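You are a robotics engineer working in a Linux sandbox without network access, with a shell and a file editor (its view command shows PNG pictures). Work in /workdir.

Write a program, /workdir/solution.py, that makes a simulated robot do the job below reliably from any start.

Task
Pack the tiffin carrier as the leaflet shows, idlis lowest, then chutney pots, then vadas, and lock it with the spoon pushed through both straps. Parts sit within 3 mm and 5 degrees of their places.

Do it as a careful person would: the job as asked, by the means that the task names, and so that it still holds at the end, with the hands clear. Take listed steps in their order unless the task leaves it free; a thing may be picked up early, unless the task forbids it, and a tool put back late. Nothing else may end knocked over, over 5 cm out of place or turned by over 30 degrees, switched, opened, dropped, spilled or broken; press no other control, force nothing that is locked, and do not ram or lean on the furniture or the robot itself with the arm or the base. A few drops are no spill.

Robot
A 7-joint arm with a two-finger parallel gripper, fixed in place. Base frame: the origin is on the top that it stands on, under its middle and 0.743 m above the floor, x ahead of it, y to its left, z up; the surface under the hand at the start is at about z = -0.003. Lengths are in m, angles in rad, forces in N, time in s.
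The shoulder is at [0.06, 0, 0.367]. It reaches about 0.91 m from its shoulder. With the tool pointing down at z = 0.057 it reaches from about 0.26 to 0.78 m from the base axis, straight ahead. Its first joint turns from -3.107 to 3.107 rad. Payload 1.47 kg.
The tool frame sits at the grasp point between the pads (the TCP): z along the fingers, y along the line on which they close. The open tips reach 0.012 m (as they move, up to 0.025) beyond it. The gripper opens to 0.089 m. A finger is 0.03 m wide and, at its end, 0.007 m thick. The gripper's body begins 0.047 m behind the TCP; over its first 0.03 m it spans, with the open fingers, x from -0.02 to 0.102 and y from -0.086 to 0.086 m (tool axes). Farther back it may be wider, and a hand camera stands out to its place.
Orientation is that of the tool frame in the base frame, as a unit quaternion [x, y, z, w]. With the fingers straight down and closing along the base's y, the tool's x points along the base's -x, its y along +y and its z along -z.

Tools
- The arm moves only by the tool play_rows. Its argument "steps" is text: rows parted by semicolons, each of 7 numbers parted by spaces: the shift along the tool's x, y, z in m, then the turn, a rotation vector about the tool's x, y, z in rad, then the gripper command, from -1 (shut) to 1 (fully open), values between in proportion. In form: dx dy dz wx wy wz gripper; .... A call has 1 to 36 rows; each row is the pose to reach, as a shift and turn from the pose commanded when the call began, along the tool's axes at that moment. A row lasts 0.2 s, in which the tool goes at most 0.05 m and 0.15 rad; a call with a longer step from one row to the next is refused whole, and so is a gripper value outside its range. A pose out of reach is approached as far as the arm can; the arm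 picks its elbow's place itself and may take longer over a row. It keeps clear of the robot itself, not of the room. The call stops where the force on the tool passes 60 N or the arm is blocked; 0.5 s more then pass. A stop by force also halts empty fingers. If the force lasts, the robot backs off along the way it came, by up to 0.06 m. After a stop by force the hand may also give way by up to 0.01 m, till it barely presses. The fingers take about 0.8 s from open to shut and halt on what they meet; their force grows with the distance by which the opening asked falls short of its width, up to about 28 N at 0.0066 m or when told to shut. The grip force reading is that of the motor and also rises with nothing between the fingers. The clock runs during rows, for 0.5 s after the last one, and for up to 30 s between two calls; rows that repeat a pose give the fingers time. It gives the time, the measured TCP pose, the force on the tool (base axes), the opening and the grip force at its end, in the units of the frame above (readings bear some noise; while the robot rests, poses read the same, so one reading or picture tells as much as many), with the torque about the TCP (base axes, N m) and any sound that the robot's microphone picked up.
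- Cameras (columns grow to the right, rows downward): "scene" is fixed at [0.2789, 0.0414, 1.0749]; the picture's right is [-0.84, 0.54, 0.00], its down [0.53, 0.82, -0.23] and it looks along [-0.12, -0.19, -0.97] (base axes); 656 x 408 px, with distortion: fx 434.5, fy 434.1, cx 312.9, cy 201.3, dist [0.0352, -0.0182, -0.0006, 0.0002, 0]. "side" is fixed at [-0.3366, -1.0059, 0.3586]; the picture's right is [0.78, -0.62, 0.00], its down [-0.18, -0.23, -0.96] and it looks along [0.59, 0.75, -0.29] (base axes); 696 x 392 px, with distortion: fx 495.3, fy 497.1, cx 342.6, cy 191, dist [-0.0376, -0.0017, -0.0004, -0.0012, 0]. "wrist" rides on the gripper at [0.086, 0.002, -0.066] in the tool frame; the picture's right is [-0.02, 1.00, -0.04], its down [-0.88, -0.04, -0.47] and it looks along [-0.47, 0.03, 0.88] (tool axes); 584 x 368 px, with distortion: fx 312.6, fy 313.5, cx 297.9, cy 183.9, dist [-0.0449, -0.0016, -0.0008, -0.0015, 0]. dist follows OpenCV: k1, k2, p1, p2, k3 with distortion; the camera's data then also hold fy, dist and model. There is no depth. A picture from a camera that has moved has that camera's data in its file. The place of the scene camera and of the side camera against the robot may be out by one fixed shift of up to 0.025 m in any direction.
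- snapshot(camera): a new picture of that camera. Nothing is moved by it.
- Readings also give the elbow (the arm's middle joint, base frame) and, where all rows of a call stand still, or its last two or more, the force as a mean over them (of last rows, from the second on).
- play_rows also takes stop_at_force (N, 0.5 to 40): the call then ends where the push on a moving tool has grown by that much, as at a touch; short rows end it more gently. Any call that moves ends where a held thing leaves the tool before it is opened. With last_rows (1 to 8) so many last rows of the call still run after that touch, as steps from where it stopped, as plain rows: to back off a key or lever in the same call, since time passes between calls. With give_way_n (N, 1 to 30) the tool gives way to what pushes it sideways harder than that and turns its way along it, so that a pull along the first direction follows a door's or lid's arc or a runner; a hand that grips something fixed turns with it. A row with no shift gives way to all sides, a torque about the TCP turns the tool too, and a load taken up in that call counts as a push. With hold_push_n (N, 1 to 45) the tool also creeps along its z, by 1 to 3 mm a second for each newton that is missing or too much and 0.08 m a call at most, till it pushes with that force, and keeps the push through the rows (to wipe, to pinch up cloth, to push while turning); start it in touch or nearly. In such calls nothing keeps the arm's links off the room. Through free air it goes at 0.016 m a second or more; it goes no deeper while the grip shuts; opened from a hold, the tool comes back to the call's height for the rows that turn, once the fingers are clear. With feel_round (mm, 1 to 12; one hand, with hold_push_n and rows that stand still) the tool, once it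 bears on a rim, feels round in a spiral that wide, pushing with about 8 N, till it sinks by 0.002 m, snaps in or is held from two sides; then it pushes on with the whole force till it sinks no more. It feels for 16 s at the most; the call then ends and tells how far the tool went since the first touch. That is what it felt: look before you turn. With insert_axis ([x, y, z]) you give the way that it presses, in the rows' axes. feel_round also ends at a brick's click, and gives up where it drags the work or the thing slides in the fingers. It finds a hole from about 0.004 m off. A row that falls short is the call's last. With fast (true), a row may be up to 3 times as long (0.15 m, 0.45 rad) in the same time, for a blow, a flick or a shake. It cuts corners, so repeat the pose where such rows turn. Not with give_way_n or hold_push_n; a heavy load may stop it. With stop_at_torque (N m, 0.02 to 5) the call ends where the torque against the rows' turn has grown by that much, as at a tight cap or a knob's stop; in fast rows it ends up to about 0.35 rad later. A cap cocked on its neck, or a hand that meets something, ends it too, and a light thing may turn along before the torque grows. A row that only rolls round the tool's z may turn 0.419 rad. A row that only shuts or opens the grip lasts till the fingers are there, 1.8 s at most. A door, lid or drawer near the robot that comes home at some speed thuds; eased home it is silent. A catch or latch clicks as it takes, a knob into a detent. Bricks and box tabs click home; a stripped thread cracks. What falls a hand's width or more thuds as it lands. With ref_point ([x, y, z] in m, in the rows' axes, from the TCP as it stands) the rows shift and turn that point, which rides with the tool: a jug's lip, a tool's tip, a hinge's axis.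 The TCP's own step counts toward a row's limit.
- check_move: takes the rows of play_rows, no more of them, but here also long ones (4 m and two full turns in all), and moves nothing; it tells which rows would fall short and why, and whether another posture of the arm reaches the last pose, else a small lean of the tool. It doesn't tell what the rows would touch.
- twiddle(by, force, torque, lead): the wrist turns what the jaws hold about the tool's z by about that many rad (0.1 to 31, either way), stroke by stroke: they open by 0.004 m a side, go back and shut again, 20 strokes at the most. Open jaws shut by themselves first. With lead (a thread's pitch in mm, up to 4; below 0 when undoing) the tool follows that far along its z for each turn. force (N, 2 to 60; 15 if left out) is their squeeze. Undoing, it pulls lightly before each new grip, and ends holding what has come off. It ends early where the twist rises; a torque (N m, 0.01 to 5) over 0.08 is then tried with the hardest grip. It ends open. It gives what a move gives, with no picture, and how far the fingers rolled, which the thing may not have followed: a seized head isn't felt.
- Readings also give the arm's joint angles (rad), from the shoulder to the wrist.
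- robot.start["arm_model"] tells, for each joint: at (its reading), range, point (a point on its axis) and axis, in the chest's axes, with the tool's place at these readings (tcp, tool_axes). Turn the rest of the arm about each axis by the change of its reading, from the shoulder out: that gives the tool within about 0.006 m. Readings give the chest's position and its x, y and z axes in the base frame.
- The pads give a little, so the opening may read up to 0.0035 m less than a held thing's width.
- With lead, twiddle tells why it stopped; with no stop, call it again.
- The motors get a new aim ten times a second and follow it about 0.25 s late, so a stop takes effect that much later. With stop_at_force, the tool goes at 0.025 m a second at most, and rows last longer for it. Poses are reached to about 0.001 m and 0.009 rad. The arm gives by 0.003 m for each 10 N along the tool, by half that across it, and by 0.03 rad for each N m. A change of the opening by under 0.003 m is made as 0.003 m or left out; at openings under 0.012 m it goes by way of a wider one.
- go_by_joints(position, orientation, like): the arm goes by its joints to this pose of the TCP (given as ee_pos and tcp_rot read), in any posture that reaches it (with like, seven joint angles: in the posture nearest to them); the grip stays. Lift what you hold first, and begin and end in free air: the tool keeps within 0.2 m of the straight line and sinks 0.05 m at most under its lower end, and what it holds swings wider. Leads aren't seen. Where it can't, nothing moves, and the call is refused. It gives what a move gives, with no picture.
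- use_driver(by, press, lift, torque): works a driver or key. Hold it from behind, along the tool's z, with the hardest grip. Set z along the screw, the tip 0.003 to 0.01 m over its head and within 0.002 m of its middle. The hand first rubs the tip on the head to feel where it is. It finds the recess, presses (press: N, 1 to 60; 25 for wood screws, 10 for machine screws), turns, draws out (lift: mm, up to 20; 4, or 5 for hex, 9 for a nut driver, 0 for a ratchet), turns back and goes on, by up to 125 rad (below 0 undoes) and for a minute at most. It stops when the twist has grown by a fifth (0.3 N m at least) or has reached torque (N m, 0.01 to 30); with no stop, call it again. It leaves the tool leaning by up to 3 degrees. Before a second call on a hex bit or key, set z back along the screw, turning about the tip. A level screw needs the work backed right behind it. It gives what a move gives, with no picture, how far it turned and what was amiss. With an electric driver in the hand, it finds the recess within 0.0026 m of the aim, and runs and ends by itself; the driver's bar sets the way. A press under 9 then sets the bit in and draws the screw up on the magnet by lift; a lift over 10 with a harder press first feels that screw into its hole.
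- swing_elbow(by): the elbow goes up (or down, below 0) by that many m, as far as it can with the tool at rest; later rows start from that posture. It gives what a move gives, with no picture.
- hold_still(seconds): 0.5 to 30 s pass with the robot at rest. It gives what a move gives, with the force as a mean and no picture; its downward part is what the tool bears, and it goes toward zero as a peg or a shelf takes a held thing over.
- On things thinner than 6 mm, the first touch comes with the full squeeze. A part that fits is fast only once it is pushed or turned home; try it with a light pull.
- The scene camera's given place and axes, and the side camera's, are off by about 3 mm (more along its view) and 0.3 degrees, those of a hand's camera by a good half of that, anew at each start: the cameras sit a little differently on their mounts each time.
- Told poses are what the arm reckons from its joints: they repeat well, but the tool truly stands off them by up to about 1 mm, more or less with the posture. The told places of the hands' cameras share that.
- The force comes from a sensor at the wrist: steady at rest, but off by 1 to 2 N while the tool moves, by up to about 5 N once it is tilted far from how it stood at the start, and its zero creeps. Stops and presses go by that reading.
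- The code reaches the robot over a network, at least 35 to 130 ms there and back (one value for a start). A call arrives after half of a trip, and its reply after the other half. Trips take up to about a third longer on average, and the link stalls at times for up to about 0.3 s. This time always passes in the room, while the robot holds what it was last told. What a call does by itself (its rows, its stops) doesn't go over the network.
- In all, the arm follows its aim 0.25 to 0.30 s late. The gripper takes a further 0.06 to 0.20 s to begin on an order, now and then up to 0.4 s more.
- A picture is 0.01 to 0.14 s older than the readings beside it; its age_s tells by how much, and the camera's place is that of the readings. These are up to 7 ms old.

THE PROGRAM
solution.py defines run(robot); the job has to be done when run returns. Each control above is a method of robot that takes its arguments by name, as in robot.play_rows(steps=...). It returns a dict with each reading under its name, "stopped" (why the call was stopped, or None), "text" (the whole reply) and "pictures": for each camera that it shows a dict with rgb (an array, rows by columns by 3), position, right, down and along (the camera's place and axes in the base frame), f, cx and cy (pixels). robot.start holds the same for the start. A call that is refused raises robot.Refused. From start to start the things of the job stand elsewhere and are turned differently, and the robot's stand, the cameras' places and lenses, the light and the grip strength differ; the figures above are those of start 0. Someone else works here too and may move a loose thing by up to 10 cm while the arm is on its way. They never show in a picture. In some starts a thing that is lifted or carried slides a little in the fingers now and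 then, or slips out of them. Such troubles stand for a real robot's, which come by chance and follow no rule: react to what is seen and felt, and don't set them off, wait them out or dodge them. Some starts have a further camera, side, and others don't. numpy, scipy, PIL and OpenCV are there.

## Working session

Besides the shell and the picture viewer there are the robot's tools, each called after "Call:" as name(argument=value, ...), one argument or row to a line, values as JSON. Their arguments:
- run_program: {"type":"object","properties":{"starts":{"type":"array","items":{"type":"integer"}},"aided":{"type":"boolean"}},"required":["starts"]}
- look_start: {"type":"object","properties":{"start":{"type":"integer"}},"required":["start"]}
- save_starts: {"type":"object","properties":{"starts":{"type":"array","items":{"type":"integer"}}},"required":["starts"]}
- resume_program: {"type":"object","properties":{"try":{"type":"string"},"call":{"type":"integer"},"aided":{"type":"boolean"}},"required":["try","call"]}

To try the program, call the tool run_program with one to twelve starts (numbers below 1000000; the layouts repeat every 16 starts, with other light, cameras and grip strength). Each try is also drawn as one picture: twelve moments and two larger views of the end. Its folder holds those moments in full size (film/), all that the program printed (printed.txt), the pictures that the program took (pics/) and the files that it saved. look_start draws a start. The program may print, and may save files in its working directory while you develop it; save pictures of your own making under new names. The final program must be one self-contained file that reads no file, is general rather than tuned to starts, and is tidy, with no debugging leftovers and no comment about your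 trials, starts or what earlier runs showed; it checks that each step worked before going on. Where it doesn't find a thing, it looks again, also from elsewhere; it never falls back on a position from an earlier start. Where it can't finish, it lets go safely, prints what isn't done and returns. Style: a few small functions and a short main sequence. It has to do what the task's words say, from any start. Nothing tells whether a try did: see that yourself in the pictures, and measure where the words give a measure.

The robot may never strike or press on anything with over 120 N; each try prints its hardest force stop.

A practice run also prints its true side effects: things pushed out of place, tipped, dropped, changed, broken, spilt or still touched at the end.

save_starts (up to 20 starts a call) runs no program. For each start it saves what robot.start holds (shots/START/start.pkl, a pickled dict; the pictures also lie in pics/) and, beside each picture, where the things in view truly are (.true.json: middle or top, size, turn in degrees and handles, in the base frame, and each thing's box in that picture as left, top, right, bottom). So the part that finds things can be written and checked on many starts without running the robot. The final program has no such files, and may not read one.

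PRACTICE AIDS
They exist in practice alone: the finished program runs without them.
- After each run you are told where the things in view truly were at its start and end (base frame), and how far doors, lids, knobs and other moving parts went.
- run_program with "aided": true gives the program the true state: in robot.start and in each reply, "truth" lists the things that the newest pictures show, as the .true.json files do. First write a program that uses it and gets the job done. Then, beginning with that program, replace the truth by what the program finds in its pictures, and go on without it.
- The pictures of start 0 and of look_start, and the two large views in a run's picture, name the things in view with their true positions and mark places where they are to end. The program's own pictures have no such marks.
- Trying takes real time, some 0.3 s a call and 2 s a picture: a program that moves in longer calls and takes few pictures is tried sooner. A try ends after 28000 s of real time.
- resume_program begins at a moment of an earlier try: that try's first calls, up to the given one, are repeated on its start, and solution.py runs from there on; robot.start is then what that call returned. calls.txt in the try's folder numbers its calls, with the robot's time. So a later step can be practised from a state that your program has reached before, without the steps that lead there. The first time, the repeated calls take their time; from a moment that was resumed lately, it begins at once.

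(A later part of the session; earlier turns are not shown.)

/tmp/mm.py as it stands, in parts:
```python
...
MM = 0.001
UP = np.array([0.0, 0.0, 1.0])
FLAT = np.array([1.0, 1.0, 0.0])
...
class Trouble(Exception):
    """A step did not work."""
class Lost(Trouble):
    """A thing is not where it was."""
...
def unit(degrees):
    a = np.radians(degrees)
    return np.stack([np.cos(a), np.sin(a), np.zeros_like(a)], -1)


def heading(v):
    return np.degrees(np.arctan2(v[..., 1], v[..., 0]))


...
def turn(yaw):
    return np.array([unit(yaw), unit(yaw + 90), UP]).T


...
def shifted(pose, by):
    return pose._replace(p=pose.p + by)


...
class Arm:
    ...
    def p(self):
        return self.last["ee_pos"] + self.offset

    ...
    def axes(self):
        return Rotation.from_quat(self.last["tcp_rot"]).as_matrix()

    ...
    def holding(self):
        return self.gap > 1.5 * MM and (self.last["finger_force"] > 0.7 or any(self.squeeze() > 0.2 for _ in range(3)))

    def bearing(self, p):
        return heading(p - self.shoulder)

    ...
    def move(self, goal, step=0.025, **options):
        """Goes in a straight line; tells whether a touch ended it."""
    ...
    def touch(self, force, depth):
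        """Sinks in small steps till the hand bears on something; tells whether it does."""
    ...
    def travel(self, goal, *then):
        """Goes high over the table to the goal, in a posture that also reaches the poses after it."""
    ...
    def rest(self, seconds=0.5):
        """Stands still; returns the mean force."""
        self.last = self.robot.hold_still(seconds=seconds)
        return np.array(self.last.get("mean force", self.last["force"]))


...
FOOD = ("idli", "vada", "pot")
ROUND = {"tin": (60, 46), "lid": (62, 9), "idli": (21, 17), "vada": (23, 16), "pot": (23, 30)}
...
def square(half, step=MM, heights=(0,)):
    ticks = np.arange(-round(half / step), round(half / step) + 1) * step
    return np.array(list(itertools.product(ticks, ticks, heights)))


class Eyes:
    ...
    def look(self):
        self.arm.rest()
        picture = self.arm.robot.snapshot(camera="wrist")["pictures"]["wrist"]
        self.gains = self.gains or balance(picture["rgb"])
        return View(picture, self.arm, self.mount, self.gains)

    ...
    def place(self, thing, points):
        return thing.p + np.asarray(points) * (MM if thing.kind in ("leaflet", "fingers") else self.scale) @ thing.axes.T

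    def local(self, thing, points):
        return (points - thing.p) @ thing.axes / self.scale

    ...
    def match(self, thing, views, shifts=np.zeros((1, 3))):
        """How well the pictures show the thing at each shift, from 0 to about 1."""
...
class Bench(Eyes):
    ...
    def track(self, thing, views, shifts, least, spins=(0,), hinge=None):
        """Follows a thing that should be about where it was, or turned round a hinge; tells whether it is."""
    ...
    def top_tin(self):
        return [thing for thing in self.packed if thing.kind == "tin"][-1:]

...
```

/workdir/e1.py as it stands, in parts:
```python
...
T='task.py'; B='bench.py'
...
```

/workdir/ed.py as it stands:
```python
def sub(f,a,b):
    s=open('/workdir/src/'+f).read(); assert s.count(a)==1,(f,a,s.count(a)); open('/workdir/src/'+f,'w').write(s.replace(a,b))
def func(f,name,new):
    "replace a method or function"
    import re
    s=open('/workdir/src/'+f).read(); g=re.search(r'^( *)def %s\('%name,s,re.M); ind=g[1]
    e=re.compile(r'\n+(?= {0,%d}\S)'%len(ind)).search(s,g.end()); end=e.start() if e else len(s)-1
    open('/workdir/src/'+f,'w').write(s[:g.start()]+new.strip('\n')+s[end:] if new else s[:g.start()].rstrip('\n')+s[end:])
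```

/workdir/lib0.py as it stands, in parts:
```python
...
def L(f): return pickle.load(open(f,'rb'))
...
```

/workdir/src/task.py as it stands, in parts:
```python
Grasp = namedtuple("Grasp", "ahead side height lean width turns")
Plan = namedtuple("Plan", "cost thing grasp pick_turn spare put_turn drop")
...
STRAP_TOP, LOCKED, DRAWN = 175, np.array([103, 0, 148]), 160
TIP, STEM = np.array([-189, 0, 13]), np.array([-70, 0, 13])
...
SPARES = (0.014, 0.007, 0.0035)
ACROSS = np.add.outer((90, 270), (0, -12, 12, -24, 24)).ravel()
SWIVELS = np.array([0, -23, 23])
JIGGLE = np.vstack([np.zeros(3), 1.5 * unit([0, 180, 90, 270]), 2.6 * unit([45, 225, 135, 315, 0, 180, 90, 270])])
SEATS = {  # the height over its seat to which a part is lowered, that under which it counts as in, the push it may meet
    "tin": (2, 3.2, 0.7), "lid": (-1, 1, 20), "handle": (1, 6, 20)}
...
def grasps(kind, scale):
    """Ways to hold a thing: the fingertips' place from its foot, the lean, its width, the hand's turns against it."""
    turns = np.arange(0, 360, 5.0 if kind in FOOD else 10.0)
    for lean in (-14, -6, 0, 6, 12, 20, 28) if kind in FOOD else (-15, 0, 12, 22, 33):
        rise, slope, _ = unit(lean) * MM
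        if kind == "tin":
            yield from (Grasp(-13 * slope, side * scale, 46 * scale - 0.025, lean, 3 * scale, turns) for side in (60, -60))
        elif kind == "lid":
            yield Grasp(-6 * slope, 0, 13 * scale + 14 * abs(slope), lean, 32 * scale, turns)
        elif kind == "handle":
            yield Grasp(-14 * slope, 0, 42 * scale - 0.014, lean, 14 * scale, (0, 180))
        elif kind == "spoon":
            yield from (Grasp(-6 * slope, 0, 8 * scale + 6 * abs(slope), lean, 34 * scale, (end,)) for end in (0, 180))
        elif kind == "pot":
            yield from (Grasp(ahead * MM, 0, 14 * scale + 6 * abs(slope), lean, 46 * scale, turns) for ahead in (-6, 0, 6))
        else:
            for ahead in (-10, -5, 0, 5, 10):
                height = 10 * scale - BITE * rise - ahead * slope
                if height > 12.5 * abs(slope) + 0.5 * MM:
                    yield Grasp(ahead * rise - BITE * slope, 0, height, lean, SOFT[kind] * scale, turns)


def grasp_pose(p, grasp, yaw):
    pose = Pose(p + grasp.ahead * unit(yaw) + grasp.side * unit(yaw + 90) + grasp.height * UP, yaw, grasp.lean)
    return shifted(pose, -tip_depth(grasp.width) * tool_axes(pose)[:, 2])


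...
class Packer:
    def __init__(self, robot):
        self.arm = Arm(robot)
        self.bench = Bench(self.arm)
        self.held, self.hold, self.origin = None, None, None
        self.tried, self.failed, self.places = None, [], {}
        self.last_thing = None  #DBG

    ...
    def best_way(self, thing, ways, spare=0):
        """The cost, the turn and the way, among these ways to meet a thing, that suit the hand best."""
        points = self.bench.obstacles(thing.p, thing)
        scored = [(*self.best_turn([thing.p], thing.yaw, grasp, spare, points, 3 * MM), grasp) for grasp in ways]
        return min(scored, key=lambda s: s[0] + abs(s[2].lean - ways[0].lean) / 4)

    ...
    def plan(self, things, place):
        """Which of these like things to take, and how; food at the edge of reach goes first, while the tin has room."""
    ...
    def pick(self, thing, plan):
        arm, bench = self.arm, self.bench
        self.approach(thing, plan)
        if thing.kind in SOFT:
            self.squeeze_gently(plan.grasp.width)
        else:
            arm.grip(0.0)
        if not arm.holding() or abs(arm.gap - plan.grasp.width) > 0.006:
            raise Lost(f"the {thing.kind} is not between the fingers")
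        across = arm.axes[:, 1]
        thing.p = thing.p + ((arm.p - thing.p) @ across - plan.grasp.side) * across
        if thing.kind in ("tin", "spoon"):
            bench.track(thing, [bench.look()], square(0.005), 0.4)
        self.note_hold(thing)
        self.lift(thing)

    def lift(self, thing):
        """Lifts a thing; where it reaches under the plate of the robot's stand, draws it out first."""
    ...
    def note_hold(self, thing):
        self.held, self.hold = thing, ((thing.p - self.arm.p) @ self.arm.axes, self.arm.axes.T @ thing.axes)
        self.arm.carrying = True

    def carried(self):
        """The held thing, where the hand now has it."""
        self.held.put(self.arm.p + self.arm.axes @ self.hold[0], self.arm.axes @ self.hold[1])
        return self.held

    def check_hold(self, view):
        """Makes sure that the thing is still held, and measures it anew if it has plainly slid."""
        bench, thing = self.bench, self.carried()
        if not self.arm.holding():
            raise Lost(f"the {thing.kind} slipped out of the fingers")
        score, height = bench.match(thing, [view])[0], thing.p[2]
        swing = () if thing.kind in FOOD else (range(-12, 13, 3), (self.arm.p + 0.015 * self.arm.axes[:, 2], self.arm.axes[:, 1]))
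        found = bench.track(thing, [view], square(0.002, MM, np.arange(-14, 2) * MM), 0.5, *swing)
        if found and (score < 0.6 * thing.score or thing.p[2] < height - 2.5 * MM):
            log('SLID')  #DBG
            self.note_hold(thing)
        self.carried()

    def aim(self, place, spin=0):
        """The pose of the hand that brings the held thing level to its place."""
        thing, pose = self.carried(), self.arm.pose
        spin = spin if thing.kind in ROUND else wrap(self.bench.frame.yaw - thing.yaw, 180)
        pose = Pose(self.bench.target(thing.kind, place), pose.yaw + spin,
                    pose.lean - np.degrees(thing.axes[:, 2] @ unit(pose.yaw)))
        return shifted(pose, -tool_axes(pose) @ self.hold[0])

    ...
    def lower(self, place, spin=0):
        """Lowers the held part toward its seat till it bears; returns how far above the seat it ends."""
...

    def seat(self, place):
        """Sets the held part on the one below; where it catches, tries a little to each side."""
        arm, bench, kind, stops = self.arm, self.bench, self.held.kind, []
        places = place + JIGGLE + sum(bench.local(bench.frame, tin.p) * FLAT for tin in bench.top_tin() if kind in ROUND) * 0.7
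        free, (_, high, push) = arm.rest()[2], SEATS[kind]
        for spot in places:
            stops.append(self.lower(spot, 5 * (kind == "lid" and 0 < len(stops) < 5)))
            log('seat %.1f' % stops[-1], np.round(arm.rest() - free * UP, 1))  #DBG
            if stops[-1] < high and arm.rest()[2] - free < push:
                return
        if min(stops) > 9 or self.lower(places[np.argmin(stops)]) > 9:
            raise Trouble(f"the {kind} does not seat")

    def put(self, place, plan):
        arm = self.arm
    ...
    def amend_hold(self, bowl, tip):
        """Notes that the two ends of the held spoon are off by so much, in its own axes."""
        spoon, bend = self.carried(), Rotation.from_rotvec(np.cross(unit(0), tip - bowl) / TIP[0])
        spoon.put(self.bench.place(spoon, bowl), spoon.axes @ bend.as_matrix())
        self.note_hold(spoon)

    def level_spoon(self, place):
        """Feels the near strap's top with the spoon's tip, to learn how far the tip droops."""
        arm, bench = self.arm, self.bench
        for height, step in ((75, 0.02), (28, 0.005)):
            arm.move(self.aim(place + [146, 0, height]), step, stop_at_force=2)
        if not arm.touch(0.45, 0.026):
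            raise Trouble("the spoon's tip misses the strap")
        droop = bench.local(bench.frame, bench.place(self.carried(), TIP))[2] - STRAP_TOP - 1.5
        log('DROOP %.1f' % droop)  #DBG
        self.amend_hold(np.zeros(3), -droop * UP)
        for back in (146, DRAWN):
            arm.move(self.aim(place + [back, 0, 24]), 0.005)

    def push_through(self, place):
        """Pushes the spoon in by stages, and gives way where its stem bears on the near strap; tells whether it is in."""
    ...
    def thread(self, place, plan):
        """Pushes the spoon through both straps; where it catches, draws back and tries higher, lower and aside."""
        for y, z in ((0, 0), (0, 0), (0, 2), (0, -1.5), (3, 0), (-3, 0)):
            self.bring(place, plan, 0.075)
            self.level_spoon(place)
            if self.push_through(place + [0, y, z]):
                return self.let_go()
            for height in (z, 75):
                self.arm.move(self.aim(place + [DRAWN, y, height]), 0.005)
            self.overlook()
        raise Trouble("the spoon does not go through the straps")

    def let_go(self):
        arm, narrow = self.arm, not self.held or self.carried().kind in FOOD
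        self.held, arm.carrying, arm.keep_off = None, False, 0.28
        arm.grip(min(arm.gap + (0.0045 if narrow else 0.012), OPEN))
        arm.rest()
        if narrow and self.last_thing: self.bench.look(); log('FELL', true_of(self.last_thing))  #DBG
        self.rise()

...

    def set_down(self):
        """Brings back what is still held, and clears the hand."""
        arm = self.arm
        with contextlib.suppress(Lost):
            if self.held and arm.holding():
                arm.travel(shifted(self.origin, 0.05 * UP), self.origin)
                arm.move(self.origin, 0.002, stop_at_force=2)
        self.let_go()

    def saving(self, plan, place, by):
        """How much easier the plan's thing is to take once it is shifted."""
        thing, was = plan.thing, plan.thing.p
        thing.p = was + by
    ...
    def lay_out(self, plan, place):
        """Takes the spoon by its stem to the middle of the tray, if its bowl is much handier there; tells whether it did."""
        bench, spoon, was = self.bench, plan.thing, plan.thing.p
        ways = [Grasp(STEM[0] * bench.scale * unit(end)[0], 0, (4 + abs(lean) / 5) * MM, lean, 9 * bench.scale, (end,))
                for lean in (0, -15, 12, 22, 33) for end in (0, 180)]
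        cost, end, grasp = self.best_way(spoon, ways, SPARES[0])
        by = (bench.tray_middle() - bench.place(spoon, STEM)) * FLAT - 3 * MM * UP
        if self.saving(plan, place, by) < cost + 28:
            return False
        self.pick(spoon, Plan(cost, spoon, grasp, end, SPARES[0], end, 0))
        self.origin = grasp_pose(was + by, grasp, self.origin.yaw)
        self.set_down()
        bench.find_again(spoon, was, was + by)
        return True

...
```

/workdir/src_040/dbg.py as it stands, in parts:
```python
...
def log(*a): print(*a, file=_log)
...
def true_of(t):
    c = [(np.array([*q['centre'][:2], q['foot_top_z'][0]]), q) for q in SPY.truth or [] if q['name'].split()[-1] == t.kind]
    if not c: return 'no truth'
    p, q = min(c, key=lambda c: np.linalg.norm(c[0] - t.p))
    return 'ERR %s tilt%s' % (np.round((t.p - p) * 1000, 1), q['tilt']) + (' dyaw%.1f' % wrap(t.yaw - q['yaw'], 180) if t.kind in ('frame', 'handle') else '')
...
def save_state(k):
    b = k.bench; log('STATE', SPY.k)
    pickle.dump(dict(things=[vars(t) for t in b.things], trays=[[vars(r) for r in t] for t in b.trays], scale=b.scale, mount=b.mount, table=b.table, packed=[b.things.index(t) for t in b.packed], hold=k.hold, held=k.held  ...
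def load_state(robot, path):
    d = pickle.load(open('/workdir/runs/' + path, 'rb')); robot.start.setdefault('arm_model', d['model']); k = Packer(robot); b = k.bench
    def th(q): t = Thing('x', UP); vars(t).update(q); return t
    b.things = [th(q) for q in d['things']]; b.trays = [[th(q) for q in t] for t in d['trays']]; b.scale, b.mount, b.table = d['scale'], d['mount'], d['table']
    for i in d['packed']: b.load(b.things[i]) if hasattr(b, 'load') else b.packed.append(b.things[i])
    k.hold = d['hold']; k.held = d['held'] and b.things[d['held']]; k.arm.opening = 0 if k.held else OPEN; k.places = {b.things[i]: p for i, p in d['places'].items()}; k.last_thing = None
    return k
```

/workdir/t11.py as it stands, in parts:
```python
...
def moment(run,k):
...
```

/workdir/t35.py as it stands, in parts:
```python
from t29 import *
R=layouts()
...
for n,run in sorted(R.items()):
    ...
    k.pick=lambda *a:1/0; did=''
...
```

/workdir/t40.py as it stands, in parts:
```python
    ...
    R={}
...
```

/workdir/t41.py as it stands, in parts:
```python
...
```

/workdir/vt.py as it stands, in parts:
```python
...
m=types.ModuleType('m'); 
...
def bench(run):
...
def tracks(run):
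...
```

```bash
cd /workdir && (python3 t41.py 0 > /tmp/s0.txt 2>&1; python3 t41.py 1 > /tmp/s1.txt 2>&1) & cd /workdir; cat > t44.py <<'EOF'
# tins in hand: true and seen centre in level hand axes (ahead, side-60s) right after grip and over the carrier
from vt import *
for d in sorted(glob.glob('runs/037*')+glob.glob('runs/041*')):
    run=d[5:]; out=[]
    for k,t,step in tracks(run):
        if t.kind!='tin': continue
        c=L(f'{d}/s{k:03d}.pkl')
        if not .002<c['gap']<.008 or not c['truth']: continue
        A=Rot.from_quat(c['rot']).as_matrix(); y=m.heading(A[:,1])-90; T=[q for q in c['truth'] if q['name'].endswith('tin')]; q=min(T,key=lambda q:np.linalg.norm(np.array(q['centre'])-t.p-[0,0,.023]))
        if abs(t.p[2]+.04-c['ee'][2])>.025: continue
        s=bench(run).scale; lean=np.degrees(np.arctan2(A[2,0],-A[2,2])); o=c['ee']+A[:,2]*.012
        a=(np.array(q['centre'])-o)@m.turn(y)*1000; v=(t.p-o)@m.turn(y)*1000; sg=np.sign(a[1])
        out.append('%s(l%d %.0f,%.0f|%.1f,%.1f s%d)'%('' if t.p[2]>.1 else '\n  ',lean,a[0],sg*a[1]-60000*s,v[0]-a[0],sg*(v[1]-a[1]),0))
    print(run,*[o.replace(' s0','') for o in out],sep='')
EOF
python3 t44.py | tr -d '\n' | sed 's/0[34][17]_start/\n/g'
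```

```text
11  (l0 1,-1|-0.2,0.8)(l0 1,-1|-0.1,0.3)  (l0 0,-2|1.7,2.1)(l0 0,-2|-0.6,0.5)  (l0 0,-2|0.1,1.2)(l0 -0,-1|-0.8,0.1)
13  (l0 -1,-2|0.2,0.7)(l0 0,-1|-0.9,-0.8)  (l0 1,-2|-0.1,0.9)(l0 2,-1|-1.3,-0.6)  (l0 1,-0|-1.5,0.4)(l0 -0,-1|-0.6,1.2)
14  (l0 0,-1|-0.5,1.3)(l0 0,-1|-0.6,0.0)  (l11 -0,-1|1.6,3.2)(l12 -1,-1|2.9,1.8)  (l32 3,-2|1.6,1.3)(l33 2,-2|1.1,2.2)(l33 3,-2|1.1,-0.1)
3  (l-15 -0,-1|-0.3,-0.7)(l-15 -0,-1|-0.6,-0.5)  (l-15 1,-1|0.2,-0.3)(l-15 1,-0|-1.1,-1.2)  (l0 -0,-1|-0.1,-0.4)(l0 0,-1|-0.2,-0.7)
37  (l-15 -0,-1|0.7,-0.7)(l-15 1,-0|-0.2,0.1)  (l0 1,-1|-0.1,-0.4)(l0 1,-1|0.1,-0.2)  (l0 1,-1|0.1,-0.1)(l0 -1,-1|0.3,-0.2)
7  (l0 -0,-2|-0.5,0.4)(l0 0,-1|-0.7,0.0)  (l12 -0,-1|-0.2,2.4)(l11 -0,-2|-0.7,2.1)  (l33 4,-3|-0.5,0.6)(l33 3,-3|-0.4,1.0)
9  (l0 -0,-1|-0.3,0.4)(l0 0,-1|-0.8,-0.5)  (l0 1,-1|-0.9,-0.1)(l0 1,-1|-1.0,-0.3)  (l33 3,-3|-0.3,0.1)(l32 3,-2|-1.0,-1.3)
13  (l0 0,-2|-0.5,0.5)(l0 1,-1|-1.6,-0.7)  (l0 0,-2|0.3,0.5)(l0 1,-0|-1.1,-0.8)  (l0 -0,-1|-0.3,-0.3)(l0 0,2|-0.8,-3.4)(l0 -0,2|-0.1,-3.6)
16  (l0 -1,-1|1.5,0.1)(l0 -0,-1|0.3,-0.4)  (l0 -2,-0|1.9,1.1)(l0 -2,-1|0.5,1.1)  (l-15 1,-1|2.0,-0.7)(l-14 -0,-1|2.7,2.7)
17  (l0 0,-2|-0.4,1.4)(l0 1,-2|-0.3,0.4)  (l0 -1,-1|0.7,0.6)(l0 -0,-1|-0.2,-0.2)  (l0 -1,-1|0.9,0.6)(l0 0,-1|0.1,0.9)
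18
19  (l-15 1,-1|0.1,0.2)(l-15 1,-1|-0.2,0.5)  (l-15 0,-1|-0.8,-1.3)(l-15 -1,-2|1.2,1.1)  (l0 0,-1|-1.1,-0.4)(l0 0,-1|-0.8,-0.7)
20  (l0 1,-1|-0.4,-0.2)(l0 -0,-1|0.4,0.1)
24  (l0 -0,-1|0.2,-0.4)(l0 -1,-1|-0.4,-0.1)  (l0 -0,-1|0.7,-0.2)(l0 0,-1|0.1,-0.2)  (l0 -1,-1|0.8,-0.4)(l0 0,-1|0.2,-0.6)
25  (l0 1,-0|-0.1,0.8)(l0 0,-0|-0.3,-0.9)  (l0 0,-1|-1.0,0.3)(l0 1,-1|-1.4,-0.9)  (l33 4,-2|-1.0,0.8)(l32 4,-1|-1.9,-0.7)
26  (l0 -1,-1|0.8,-0.5)(l0 -1,-1|0.1,-1.0)  (l12 -0,-1|-0.5,0.5)(l11 0,-1|-0.9,0.3)  (l-15 1,-1|1.0,0.1)(l-14 1,-2|1.8,0.9)
28  (l0 -0,-1|-0.6,0.0)(l0 -0,-1|0.1,-0.9)  (l0 0,-1|-0.8,-0.1)(l0 0,-1|-0.9,-0.5)  (l-15 0,-1|-0.4,0.6)(l-14 -0,-1|-0.2,-0.2)
31  (l0 1,-1|-1.3,-0.8)(l0 0,-1|-0.5,-0.3)  (l0 -1,-1|-0.5,-0.0)(l0 -0,-0|-0.1,-1.8)  (l-15 -0,-2|2.8,4.5)(l-14 0,-1|3.1,3.7)
53  (l-14 -1,-2|0.7,0.2)(l-15 -1,-1|0.3,0.0)  (l-15 -1,-1|2.0,0.1)(l-14 -0,-1|0.5,0.1)  (l-14 -1,-1|2.0,-0.3)(l-14 -1,-1|-0.1,0.5)
```

```bash
cd /workdir && cp -r src src_045 && python3 - <<'EOF'
from ed import *
sub('task.py','''            yield from (Grasp(-13 * slope, side * scale, 46 * scale - 0.025, lean, 3 * scale, turns) for side in (60, -60))''',
'''            ahead = -(12.5 * MM + 7.5 * abs(slope)) * slope / rise
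            yield from (Grasp(ahead, side * scale, 46 * scale - 0.025, lean, 4 * scale, turns) for side in (59, -59))''')
sub('task.py','''        self.held, self.hold, self.origin = None, None, None
''','''        self.held, self.grasp, self.hold, self.origin = None, None, None, None
''')
sub('task.py','''        across = arm.axes[:, 1]
        thing.p = thing.p + ((arm.p - thing.p) @ across - plan.grasp.side) * across
        if thing.kind in ("tin", "spoon"):
            bench.track(thing, [bench.look()], square(0.005), 0.4)
        self.note_hold(thing)
        self.lift(thing)
''','''        self.grasp = plan.grasp
        self.centre(thing)
        if thing.kind == "spoon":
            bench.track(thing, [bench.look()], square(0.005), 0.4, SKEWS)
        self.note_hold(thing)
        self.lift(thing)

    def centre(self, thing):
        """The fingers draw a thing to their middle; a tin's wall also lines up along the pads."""
        p, yaw, _ = self.arm.pose
        off = p - grasp_pose(thing.p + self.grasp.height * thing.axes[:, 2], self.grasp, yaw).p
        thing.p = thing.p + turn(yaw) @ (off @ turn(yaw) * [thing.kind == "tin", 1, 0])
''')
sub('task.py','''SWIVELS = np.array([0, -23, 23])
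''','''SWIVELS, SKEWS = np.array([0, -23, 23]), np.arange(-8, 8.1, 0.5)
''')
func('task.py','check_hold','''    def check_hold(self, view):
        """Makes sure that the thing is still held, and measures it anew if it has plainly slid."""
        arm, bench, thing = self.arm, self.bench, self.carried()
        if not arm.holding():
            raise Lost(f"the {thing.kind} slipped out of the fingers")
        score, height, tilt = bench.match(thing, [view])[0], thing.p[2], thing.tilt
        if thing.kind == "spoon":
            bench.track(thing, [view], square(0.003), 0.8, SKEWS)
        swing = () if thing.kind in FOOD else (range(-12, 13, 3), (arm.p + 0.015 * arm.axes[:, 2], arm.axes[:, 1]))
        if bench.track(thing, [view], square(0.002, MM, np.arange(-14, 2) * MM), 0.5, *swing):
            if thing.kind == "tin":
                self.centre(thing)
            if thing.p[2] < height - 2.5 * MM or (abs(thing.tilt - tilt) > 3 if thing.kind == "tin" else score < 0.6 * thing.score):
                log('SLID')  #DBG
                self.note_hold(thing)
        self.carried()''')
func('task.py','seat','''    def seat(self, place):
        """Sets the held part on the one below; where it catches, tries round about, then where it sank deepest."""
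        arm, bench, kind, stops = self.arm, self.bench, self.held.kind, []
        spots = place + JIGGLE + sum(bench.local(bench.frame, tin.p) * FLAT for tin in bench.top_tin() if kind in ROUND) * 0.7
        free, (_, high, push) = arm.rest()[2], SEATS[kind]
        for k, spot in enumerate([*spots, *spots]):
            stops.append(self.lower(spot, 5 * (kind == "lid" and 0 < k < 5)))
            log('seat %.1f' % stops[-1], np.round(arm.rest() - free * UP, 1))  #DBG
            if stops[-1] < high and arm.rest()[2] - free < push or k >= len(spots) and stops[-1] < min(*stops, 8) + 1:
                return
            if k == 0:
                arm.move(shifted(arm.pose, 0.015 * UP), 0.005)
                self.check_hold(bench.look())
        raise Trouble(f"the {kind} does not seat")''')
sub('task.py','JIGGLE = np.vstack([np.zeros(3), 1.5','JIGGLE = np.vstack([np.zeros((2, 3)), 1.5')
func('task.py','level_spoon','''    def level_spoon(self, place):
        """Feels the near strap's top with the spoon's tip, to learn how far the tip droops; tells whether it did."""
        arm, bench = self.arm, self.bench
        for height, step in ((75, 0.02), (28, 0.005)):
            arm.move(self.aim(place + [146, 0, height]), step, stop_at_force=2)
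        if not arm.touch(0.45, 0.026):
            return False
        droop = bench.local(bench.frame, bench.place(self.carried(), TIP))[2] - STRAP_TOP - 1.5
        log('DROOP %.1f' % droop)  #DBG
        self.amend_hold(np.zeros(3), -droop * UP)
        for back in (146, DRAWN):
            arm.move(self.aim(place + [back, 0, 24]), 0.005)
        return True''')
sub('task.py','''            self.level_spoon(place)
            if self.push_through(place + [0, y, z]):''','''            if self.level_spoon(place) and self.push_through(place + [0, y, z]):''')
func('task.py','set_down','''    def set_down(self):
        """Brings back what is still held, or as near as the arm gets, and clears the hand."""
        arm = self.arm
        for by in np.arange(0, 0.1, 0.02) if self.held else ():
            easy = (arm.shoulder + 0.45 * unit(arm.bearing(self.origin.p)) - self.origin.p) * FLAT
            goal = shifted(self.origin, by * unit(heading(easy)))
            with contextlib.suppress(Lost, OutOfReach):
                if arm.holding():
                    arm.travel(shifted(goal, 0.05 * UP), goal)
                    arm.move(goal, 0.002, stop_at_force=2)
                break
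        self.let_go()''')
sub('task.py','''cost, end, grasp = self.best_way(spoon, ways, SPARES[0])''','''cost, end, grasp = self.best_way(spoon, ways, SPARES[1])''')
sub('task.py','''Plan(cost, spoon, grasp, end, SPARES[0], end, 0)''','''Plan(cost, spoon, grasp, end, SPARES[1], end, 0)''')
sub('task.py','''< cost + 28:''','''< cost + (12 if self.failed else 28):''')
sub('dbg.py',"hold=k.hold, held=","hold=k.hold, grasp=k.grasp and tuple(k.grasp), offset=k.arm.offset, gains=b.gains, held=")
sub('dbg.py',"k.hold = d['hold'];","k.hold = d['hold']; k.grasp = d.get('grasp') and Grasp(*d['grasp']); k.arm.offset = d.get('offset', np.zeros(3)); b.gains = d.get('gains');")
EOF
grep -n -E "^(PLAN spoon|TROUBLE|DROOP|SLID|track spoon|LOST spoon|PUSH|RESULT spoon)|snap" runs/041_start26/log.txt | tail -52 | head -24 | cut -c1-140; python3 t35.py 041_start25 041_start17
```

```text
1439:   #1034 snap s099
1440:track spoon[ 270.6 -438.4   -2. ] y99.5 t0.0 s0.49 by [-0.1  0.7  0. ] no truth was0.37 +0
1445:   #1039 snap s100
1446:track spoon[ 270.3 -438.    -2. ] y99.6 t0.0 s0.38 by [-0.4  0.3  0. ] no truth was0.28 +0
1453:   #1046 snap s101
1454:track spoon[ 352.8 -180.3  208.9] y103.0 t9.0 s0.35 by [-0.5  1.7 -1.5] no truth was0.20 +0
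1455:SLID
1571:TROUBLE the spoon's tip misses the strap
1587:   #1139 snap s102
1591:   #1143 snap s103
1595:   #1147 snap s104
1598:PLAN spoon[ 269.1 -439.2   -2. ] y99.8 t0.0 s0.35 c12.2 [-0.0012  0.      0.0089 12.      0.0325] [0.    0.014 0.    0.   ]
1605:   #1153 snap s105
1606:track spoon[ 269.3 -439.3   -2. ] y99.8 t0.0 s0.50 by [ 0.1 -0.1  0. ] no truth was0.51 +0
1610:   #1157 snap s106
1611:track spoon[ 269.1 -438.7   -2. ] y99.9 t0.0 s0.45 by [-0.2  0.6  0. ] no truth was0.37 +0
1616:   #1162 snap s107
1617:track spoon[ 268.  -439.1   -2. ] y100.4 t0.0 s0.42 by [-0.6 -0.3  0. ] no truth was0.33 +0
1624:   #1169 snap s108
1625:track spoon[ 352.4 -178.8  206.9] y103.8 t3.4 s0.45 by [-0.2  2.7 -2.9] no truth was0.14 +0
1626:SLID
1724:DROOP -9.2
1731:PUSH 110 0.0 [ 0.   -0.04 -0.16]
1734:PUSH 80 0.0 [ 0.   -0.01 -0.12]
17 0 c26 (pick 21 strain 0) lean-15 (180,) r196 SAVING 26.0 0.8 
25 0 c51 (pick 49 strain 30) lean-15 (0,) r175 SAVING 51.0 1.6 LAY
```

```bash
cd /workdir && M=1 ./lg 041_start26 1028 1056 | grep -v snap | cut -c1-150 | head -24; grep feel runs/041_start26/log.txt | tail -72 | awk '{printf "%s/%s ", $2,$3}'; N=2 Z=1.2 python3 t11.py 041_start26:100,101,107,108 && echo ok
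```

```text
 #1028 play 8 [270.1 -439.7 131.1] y99.5 l0.1 F [-0.6, 0.0, 0.9] M [0.0, -0.1, 0.03] g46.0/0.1 
 #1029 hold [270. -439.6 131.4] y99.5 l0.1 F [-0.54, 0.2, 0.83] M [-0.01, -0.07, 0.03] g46.0/0.1 
track spoon[270.7 -439. -2.] y99.6 s0.54 by [0. 2.1 0.] no truth was0.32 +0
 #1031 play 1 [270. -439.6 131.3] y99.5 l0.1 F [-0.3, 0.3, 0.6] M [-0.04, -0.06, 0.03] g46.0/0.0 
 #1032 play 15 @3 [271.2 -438.9 60.8] y99.5 l0.1 F [-0.7, 0.2, 0.6] M [-0.03, -0.12, 0.03] g46.0/0.0 
 #1033 hold [271.1 -438.8 60.5] y99.5 l0.1 F [-0.59, 0.28, 0.53] M [-0.02, -0.11, 0.03] g46.0/0.1 
track spoon[270.6 -438.4 -2.] y99.5 s0.49 by [-0.1 0.7 0.] no truth was0.37 +0
 #1035 play 1 [271.2 -438.8 60.5] y99.5 l0.1 F [-0.6, 0.2, 0.4] M [-0.02, -0.1, 0.03] g46.0/0.1 
 #1036 play 10 @3 [270.4 -438.3 31.7] y99.4 l0.1 F [-0.5, 0.3, 0.4] M [-0.05, -0.09, 0.03] g46.0/0.0 
 #1037 play 1 [270.5 -438.2 31.7] y99.5 l0.2 F [-0.71, 0.84, 1.92] M [-0.07, -0.11, 0.03] g31.5/27.8 
 #1038 hold [270.5 -438.2 31.7] y99.5 l0.2 F [-0.66, 1.19, 3.1] M [-0.06, -0.11, 0.03] g31.5/27.7 
track spoon[270.3 -438. -2.] y99.6 s0.38 by [-0.4 0.3 0.] no truth was0.28 +0
 #1040 play 7 [269.9 -437.2 90.4] y99.5 l0.1 F [-0.6, 0.3, 0.1] M [-0.01, -0.1, 0.03] g31.5/27.6 
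 #1041 play 10 [270.4 -437.6 331.2] y99.5 l0.1 F [-0.5, 0.1, 0.0] M [0.02, -0.08, 0.03] g31.5/27.8 
 #1042 go_b [383.8 -199.4 329.9] y103.1 l-0.1 F [-0.8, 0.3, 0.4] M [-0.02, -0.13, 0.03] g31.5/28.0 
 #1044 play 4 [353.9 -182.1 243.7] y103.0 l-0.1 F [-0.2, 0.4, 0.4] M [-0.04, -0.04, 0.04] g31.5/27.9 
 #1045 hold [353.7 -182.3 244.2] y103.1 l-0.1 F [-0.55, 0.16, 0.25] M [0.02, -0.1, 0.03] g31.5/28.3 
track spoon[352.8 -180.3 208.9] y103.0 t9.0 s0.35 by [-0.5 1.7 -1.5] no truth was0.20 +0
SLID
shows 0.28 ERR [-0.5 -0.7 -1.] dyaw0.2
 #1047 play 8 @2 [321.5 -42.3 241.8] y103.2 l8.8 F [-0.2, 0.2, 0.5] M [0.01, -0.04, 0.03] g31.5/28.3 
 #1048 play 9 @2 [321.6 -42.9 197.6] y103.2 l8.8 F [-0.4, 0.4, 0.6] M [-0.01, -0.07, 0.03] g31.5/27.7 
 #1049 hold [321.6 -42.8 197.8] y103.2 l8.9 F [-0.42, 0.22, 0.34] M [0.0, -0.04, 0.03] g31.5/27.8 
 #1050 play 1 [321.6 -42.8 197.7] y103.2 l8.9 F [-0.3, 0.2, 0.4] M [0.01, -0.05, 0.04] g31.5/27.4 
181.9/0.26 180.8/-0.04 179.8/0.36 179.9/0.26 178.7/0.26 178.8/0.16 177.6/0.26 176.3/0.06 176.3/-0.04 175.3/-0.04 174.1/-0.04 174.1/-0.04 173.0/-0.14 173.1/0.06 171.9/0.16 170.7/-0.04 198.0/-0.19 198.1/-0.09 197.0/-0.09 195.6/-0.49 195.7/-0.09 194.5/0.11 193.6/-0.19 193.6/-0.09 192.4/0.01 191.4/0.01 191.4/0.31 190.1/-0.09 190.2/-0.09 189.0/0.01 187.9/-0.09 188.0/-0.09 186.7/-0.09 185.6/0.01 185.7/0.11 184.6/0.21 183.4/0.11 183.5/0.01 182.1/0.01 181.3/-0.09 181.3/0.01 179.9/0.01 179.9/0.01 178.7/0.01 177.9/0.01 177.9/-0.09 176.9/0.71 198.2/-0.04 198.2/-0.14 196.9/0.06 195.7/-0.14 195.7/-0.04 194.5/-0.04 194.6/0.06 193.5/-0.14 192.1/-0.04 192.2/-0.24 191.2/-0.24 191.2/0.36 190.0/-0.04 188.8/-0.24 188.8/0.06 188.0/0.56 187.1/0.86 172.2/-0.11 171.2/0.09 171.2/0.29 171.1/2.29 172.8/0.01 171.7/0.31 171.2/0.81 171.1/2.51 ok
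```

View /tmp/a.png

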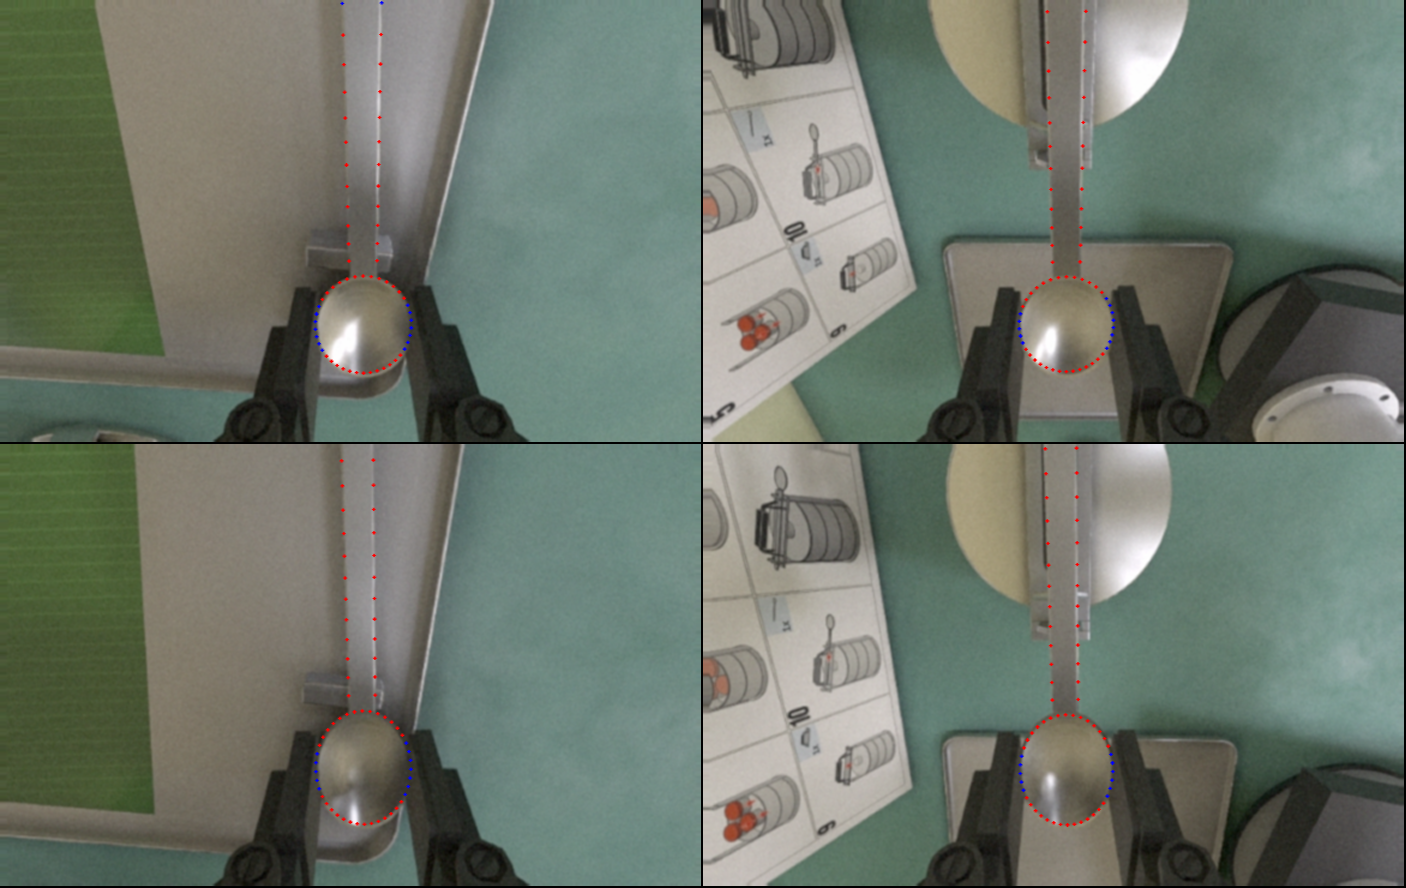

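```bash
cd /workdir && python3 - <<'EOF'
from ed import *
func('task.py','check_hold','''    def check_hold(self, view):
        """Makes sure that the thing is still held, and measures it anew if it has plainly slid."""
        arm, bench, thing = self.arm, self.bench, self.carried()
        if not arm.holding():
            raise Lost(f"the {thing.kind} slipped out of the fingers")
        score, height = bench.match(thing, [view], square(0.7 * MM, 0.35 * MM)).max(), thing.p[2]
        swings = range(-12, 13, 3), (arm.p + 0.015 * arm.axes[:, 2], arm.axes[:, 1])
        turns = () if thing.kind in FOOD else (SKEWS,) if thing.kind == "spoon" else swings
        if bench.track(thing, [view], square(0.002, MM, np.arange(-14, 2) * MM), 0.5, *turns):
            if thing.kind == "tin":
                self.centre(thing)
            if thing.p[2] < height - 2.5 * MM or score < 0.6 * thing.score:
                log('SLID %.2f' % score, true_of(thing))  #DBG
                self.note_hold(thing)
        self.carried()''')
sub('task.py','arm.touch(0.45, 0.026)','arm.touch(0.45, 0.036)')
EOF
python3 - <<'EOF'
from t11 import *
for run,k in (('041_start25',111),('041_start26',100),('041_start26',107)):
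    b,v,sh=moment(run,k); t=sh[0]; print(t,end=' -> '); b.track(t,[v],m.square(.005),.4,np.arange(-8,8.1,.5)); print(t)
    hold=((t.p-v.tcp)@v.tool,v.tool.T@t.axes); _,v,_=moment(run,k+1); t.put(v.tcp+v.tool@hold[0],v.tool@hold[1]); p=t.p; y=t.yaw
    s=b.match(t,[v],m.square(.0007,.00035)).max(); b.track(t,[v],m.square(.002,.001,np.arange(-14,2)*.001),.5,np.arange(-8,8.1,.5)); print('   ',s,t.score,(t.p-p)*1000,t.yaw-y)
EOF
cat /tmp/s0.txt /tmp/s1.txt | cut -d' ' -f1,3,4-12 | tr '\n' ';'
```

```text
spoon[233.   18.7   3.9] y86.3 t0.0 s0.46 -> spoon[233.3  18.8   3.9] y89.0 t0.0 s0.38
    0.37626582278481013 0.42091503267973857 [ 0.57 -0.79  1.25] -0.3582641878512618
spoon[ 270.3 -438.    -2. ] y99.6 t0.0 s0.52 -> spoon[ 270.3 -438.1   -2. ] y99.6 t0.0 s0.39
    0.31693037974683547 0.3185810810810811 [-0.1  -0.15  0.81] 0.4899548365789457
spoon[ 268.  -439.1   -2. ] y100.4 t0.0 s0.35 -> spoon[ 268.  -439.1   -2. ] y100.4 t0.0 s0.40
    0.33860759493670883 0.37196261682242987 [-0.31  1.17 -0.59] 0.6152122387980228
0 e1.2 p77 v74 t44 f42 l50 h53 s49 i65 L82;2 e1.7 p74 v66 t42 f42 l41 h56 s49 i77 L68;1 e2.2 p75 v70 t37 f39 l38 h57 s42 i76 L75;3 e1.4 p78 v72 t39 f42 l32 h46 s45 i66 L73;6 e1.7 p77 v62 t39 f42 l51 h61 s49 i62 L78;8 e0.8 p68 v73 t42 f48 l41 h55 s42 i79 L73;10 e1.3 p72 v73 t42 f47 l50 h54 s48 i68 L78;12 e1.8 p74 v62 t37 f36 l42 h49 s39 i62 L76;14 e1.0 p71 v69 t35 f42 l33 h52 s46 i68 L84;16 e1.3 p69 v70 t37 f38 l42 h45 s53 i68 L75;18 e2.4 p75 v66 t38 f40 l47 h52 s47 i75 L69;20 e1.7 p82 v67 t44 f47 l42 h56 s49 i77 L75;25 e2.3 p73 v71 t38 f44 l35 h56 s51 i80 L78;28 e1.0 p73 v74 t36 f42 l45 h51 s39 i65 L74;37 e0.7 p79 v64 t40 f45 l47 h56 s49 i78 L72;
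```

```bash
cd /workdir && ./mk task.py dbg.py && python3 -c "import ast;ast.parse(open('solution.py').read())" && python3 -m pyflakes solution.py 2>&1 | head; wc -l solution.py
```

```text
python3.13: No module named pyflakes
1496 solution.py
```

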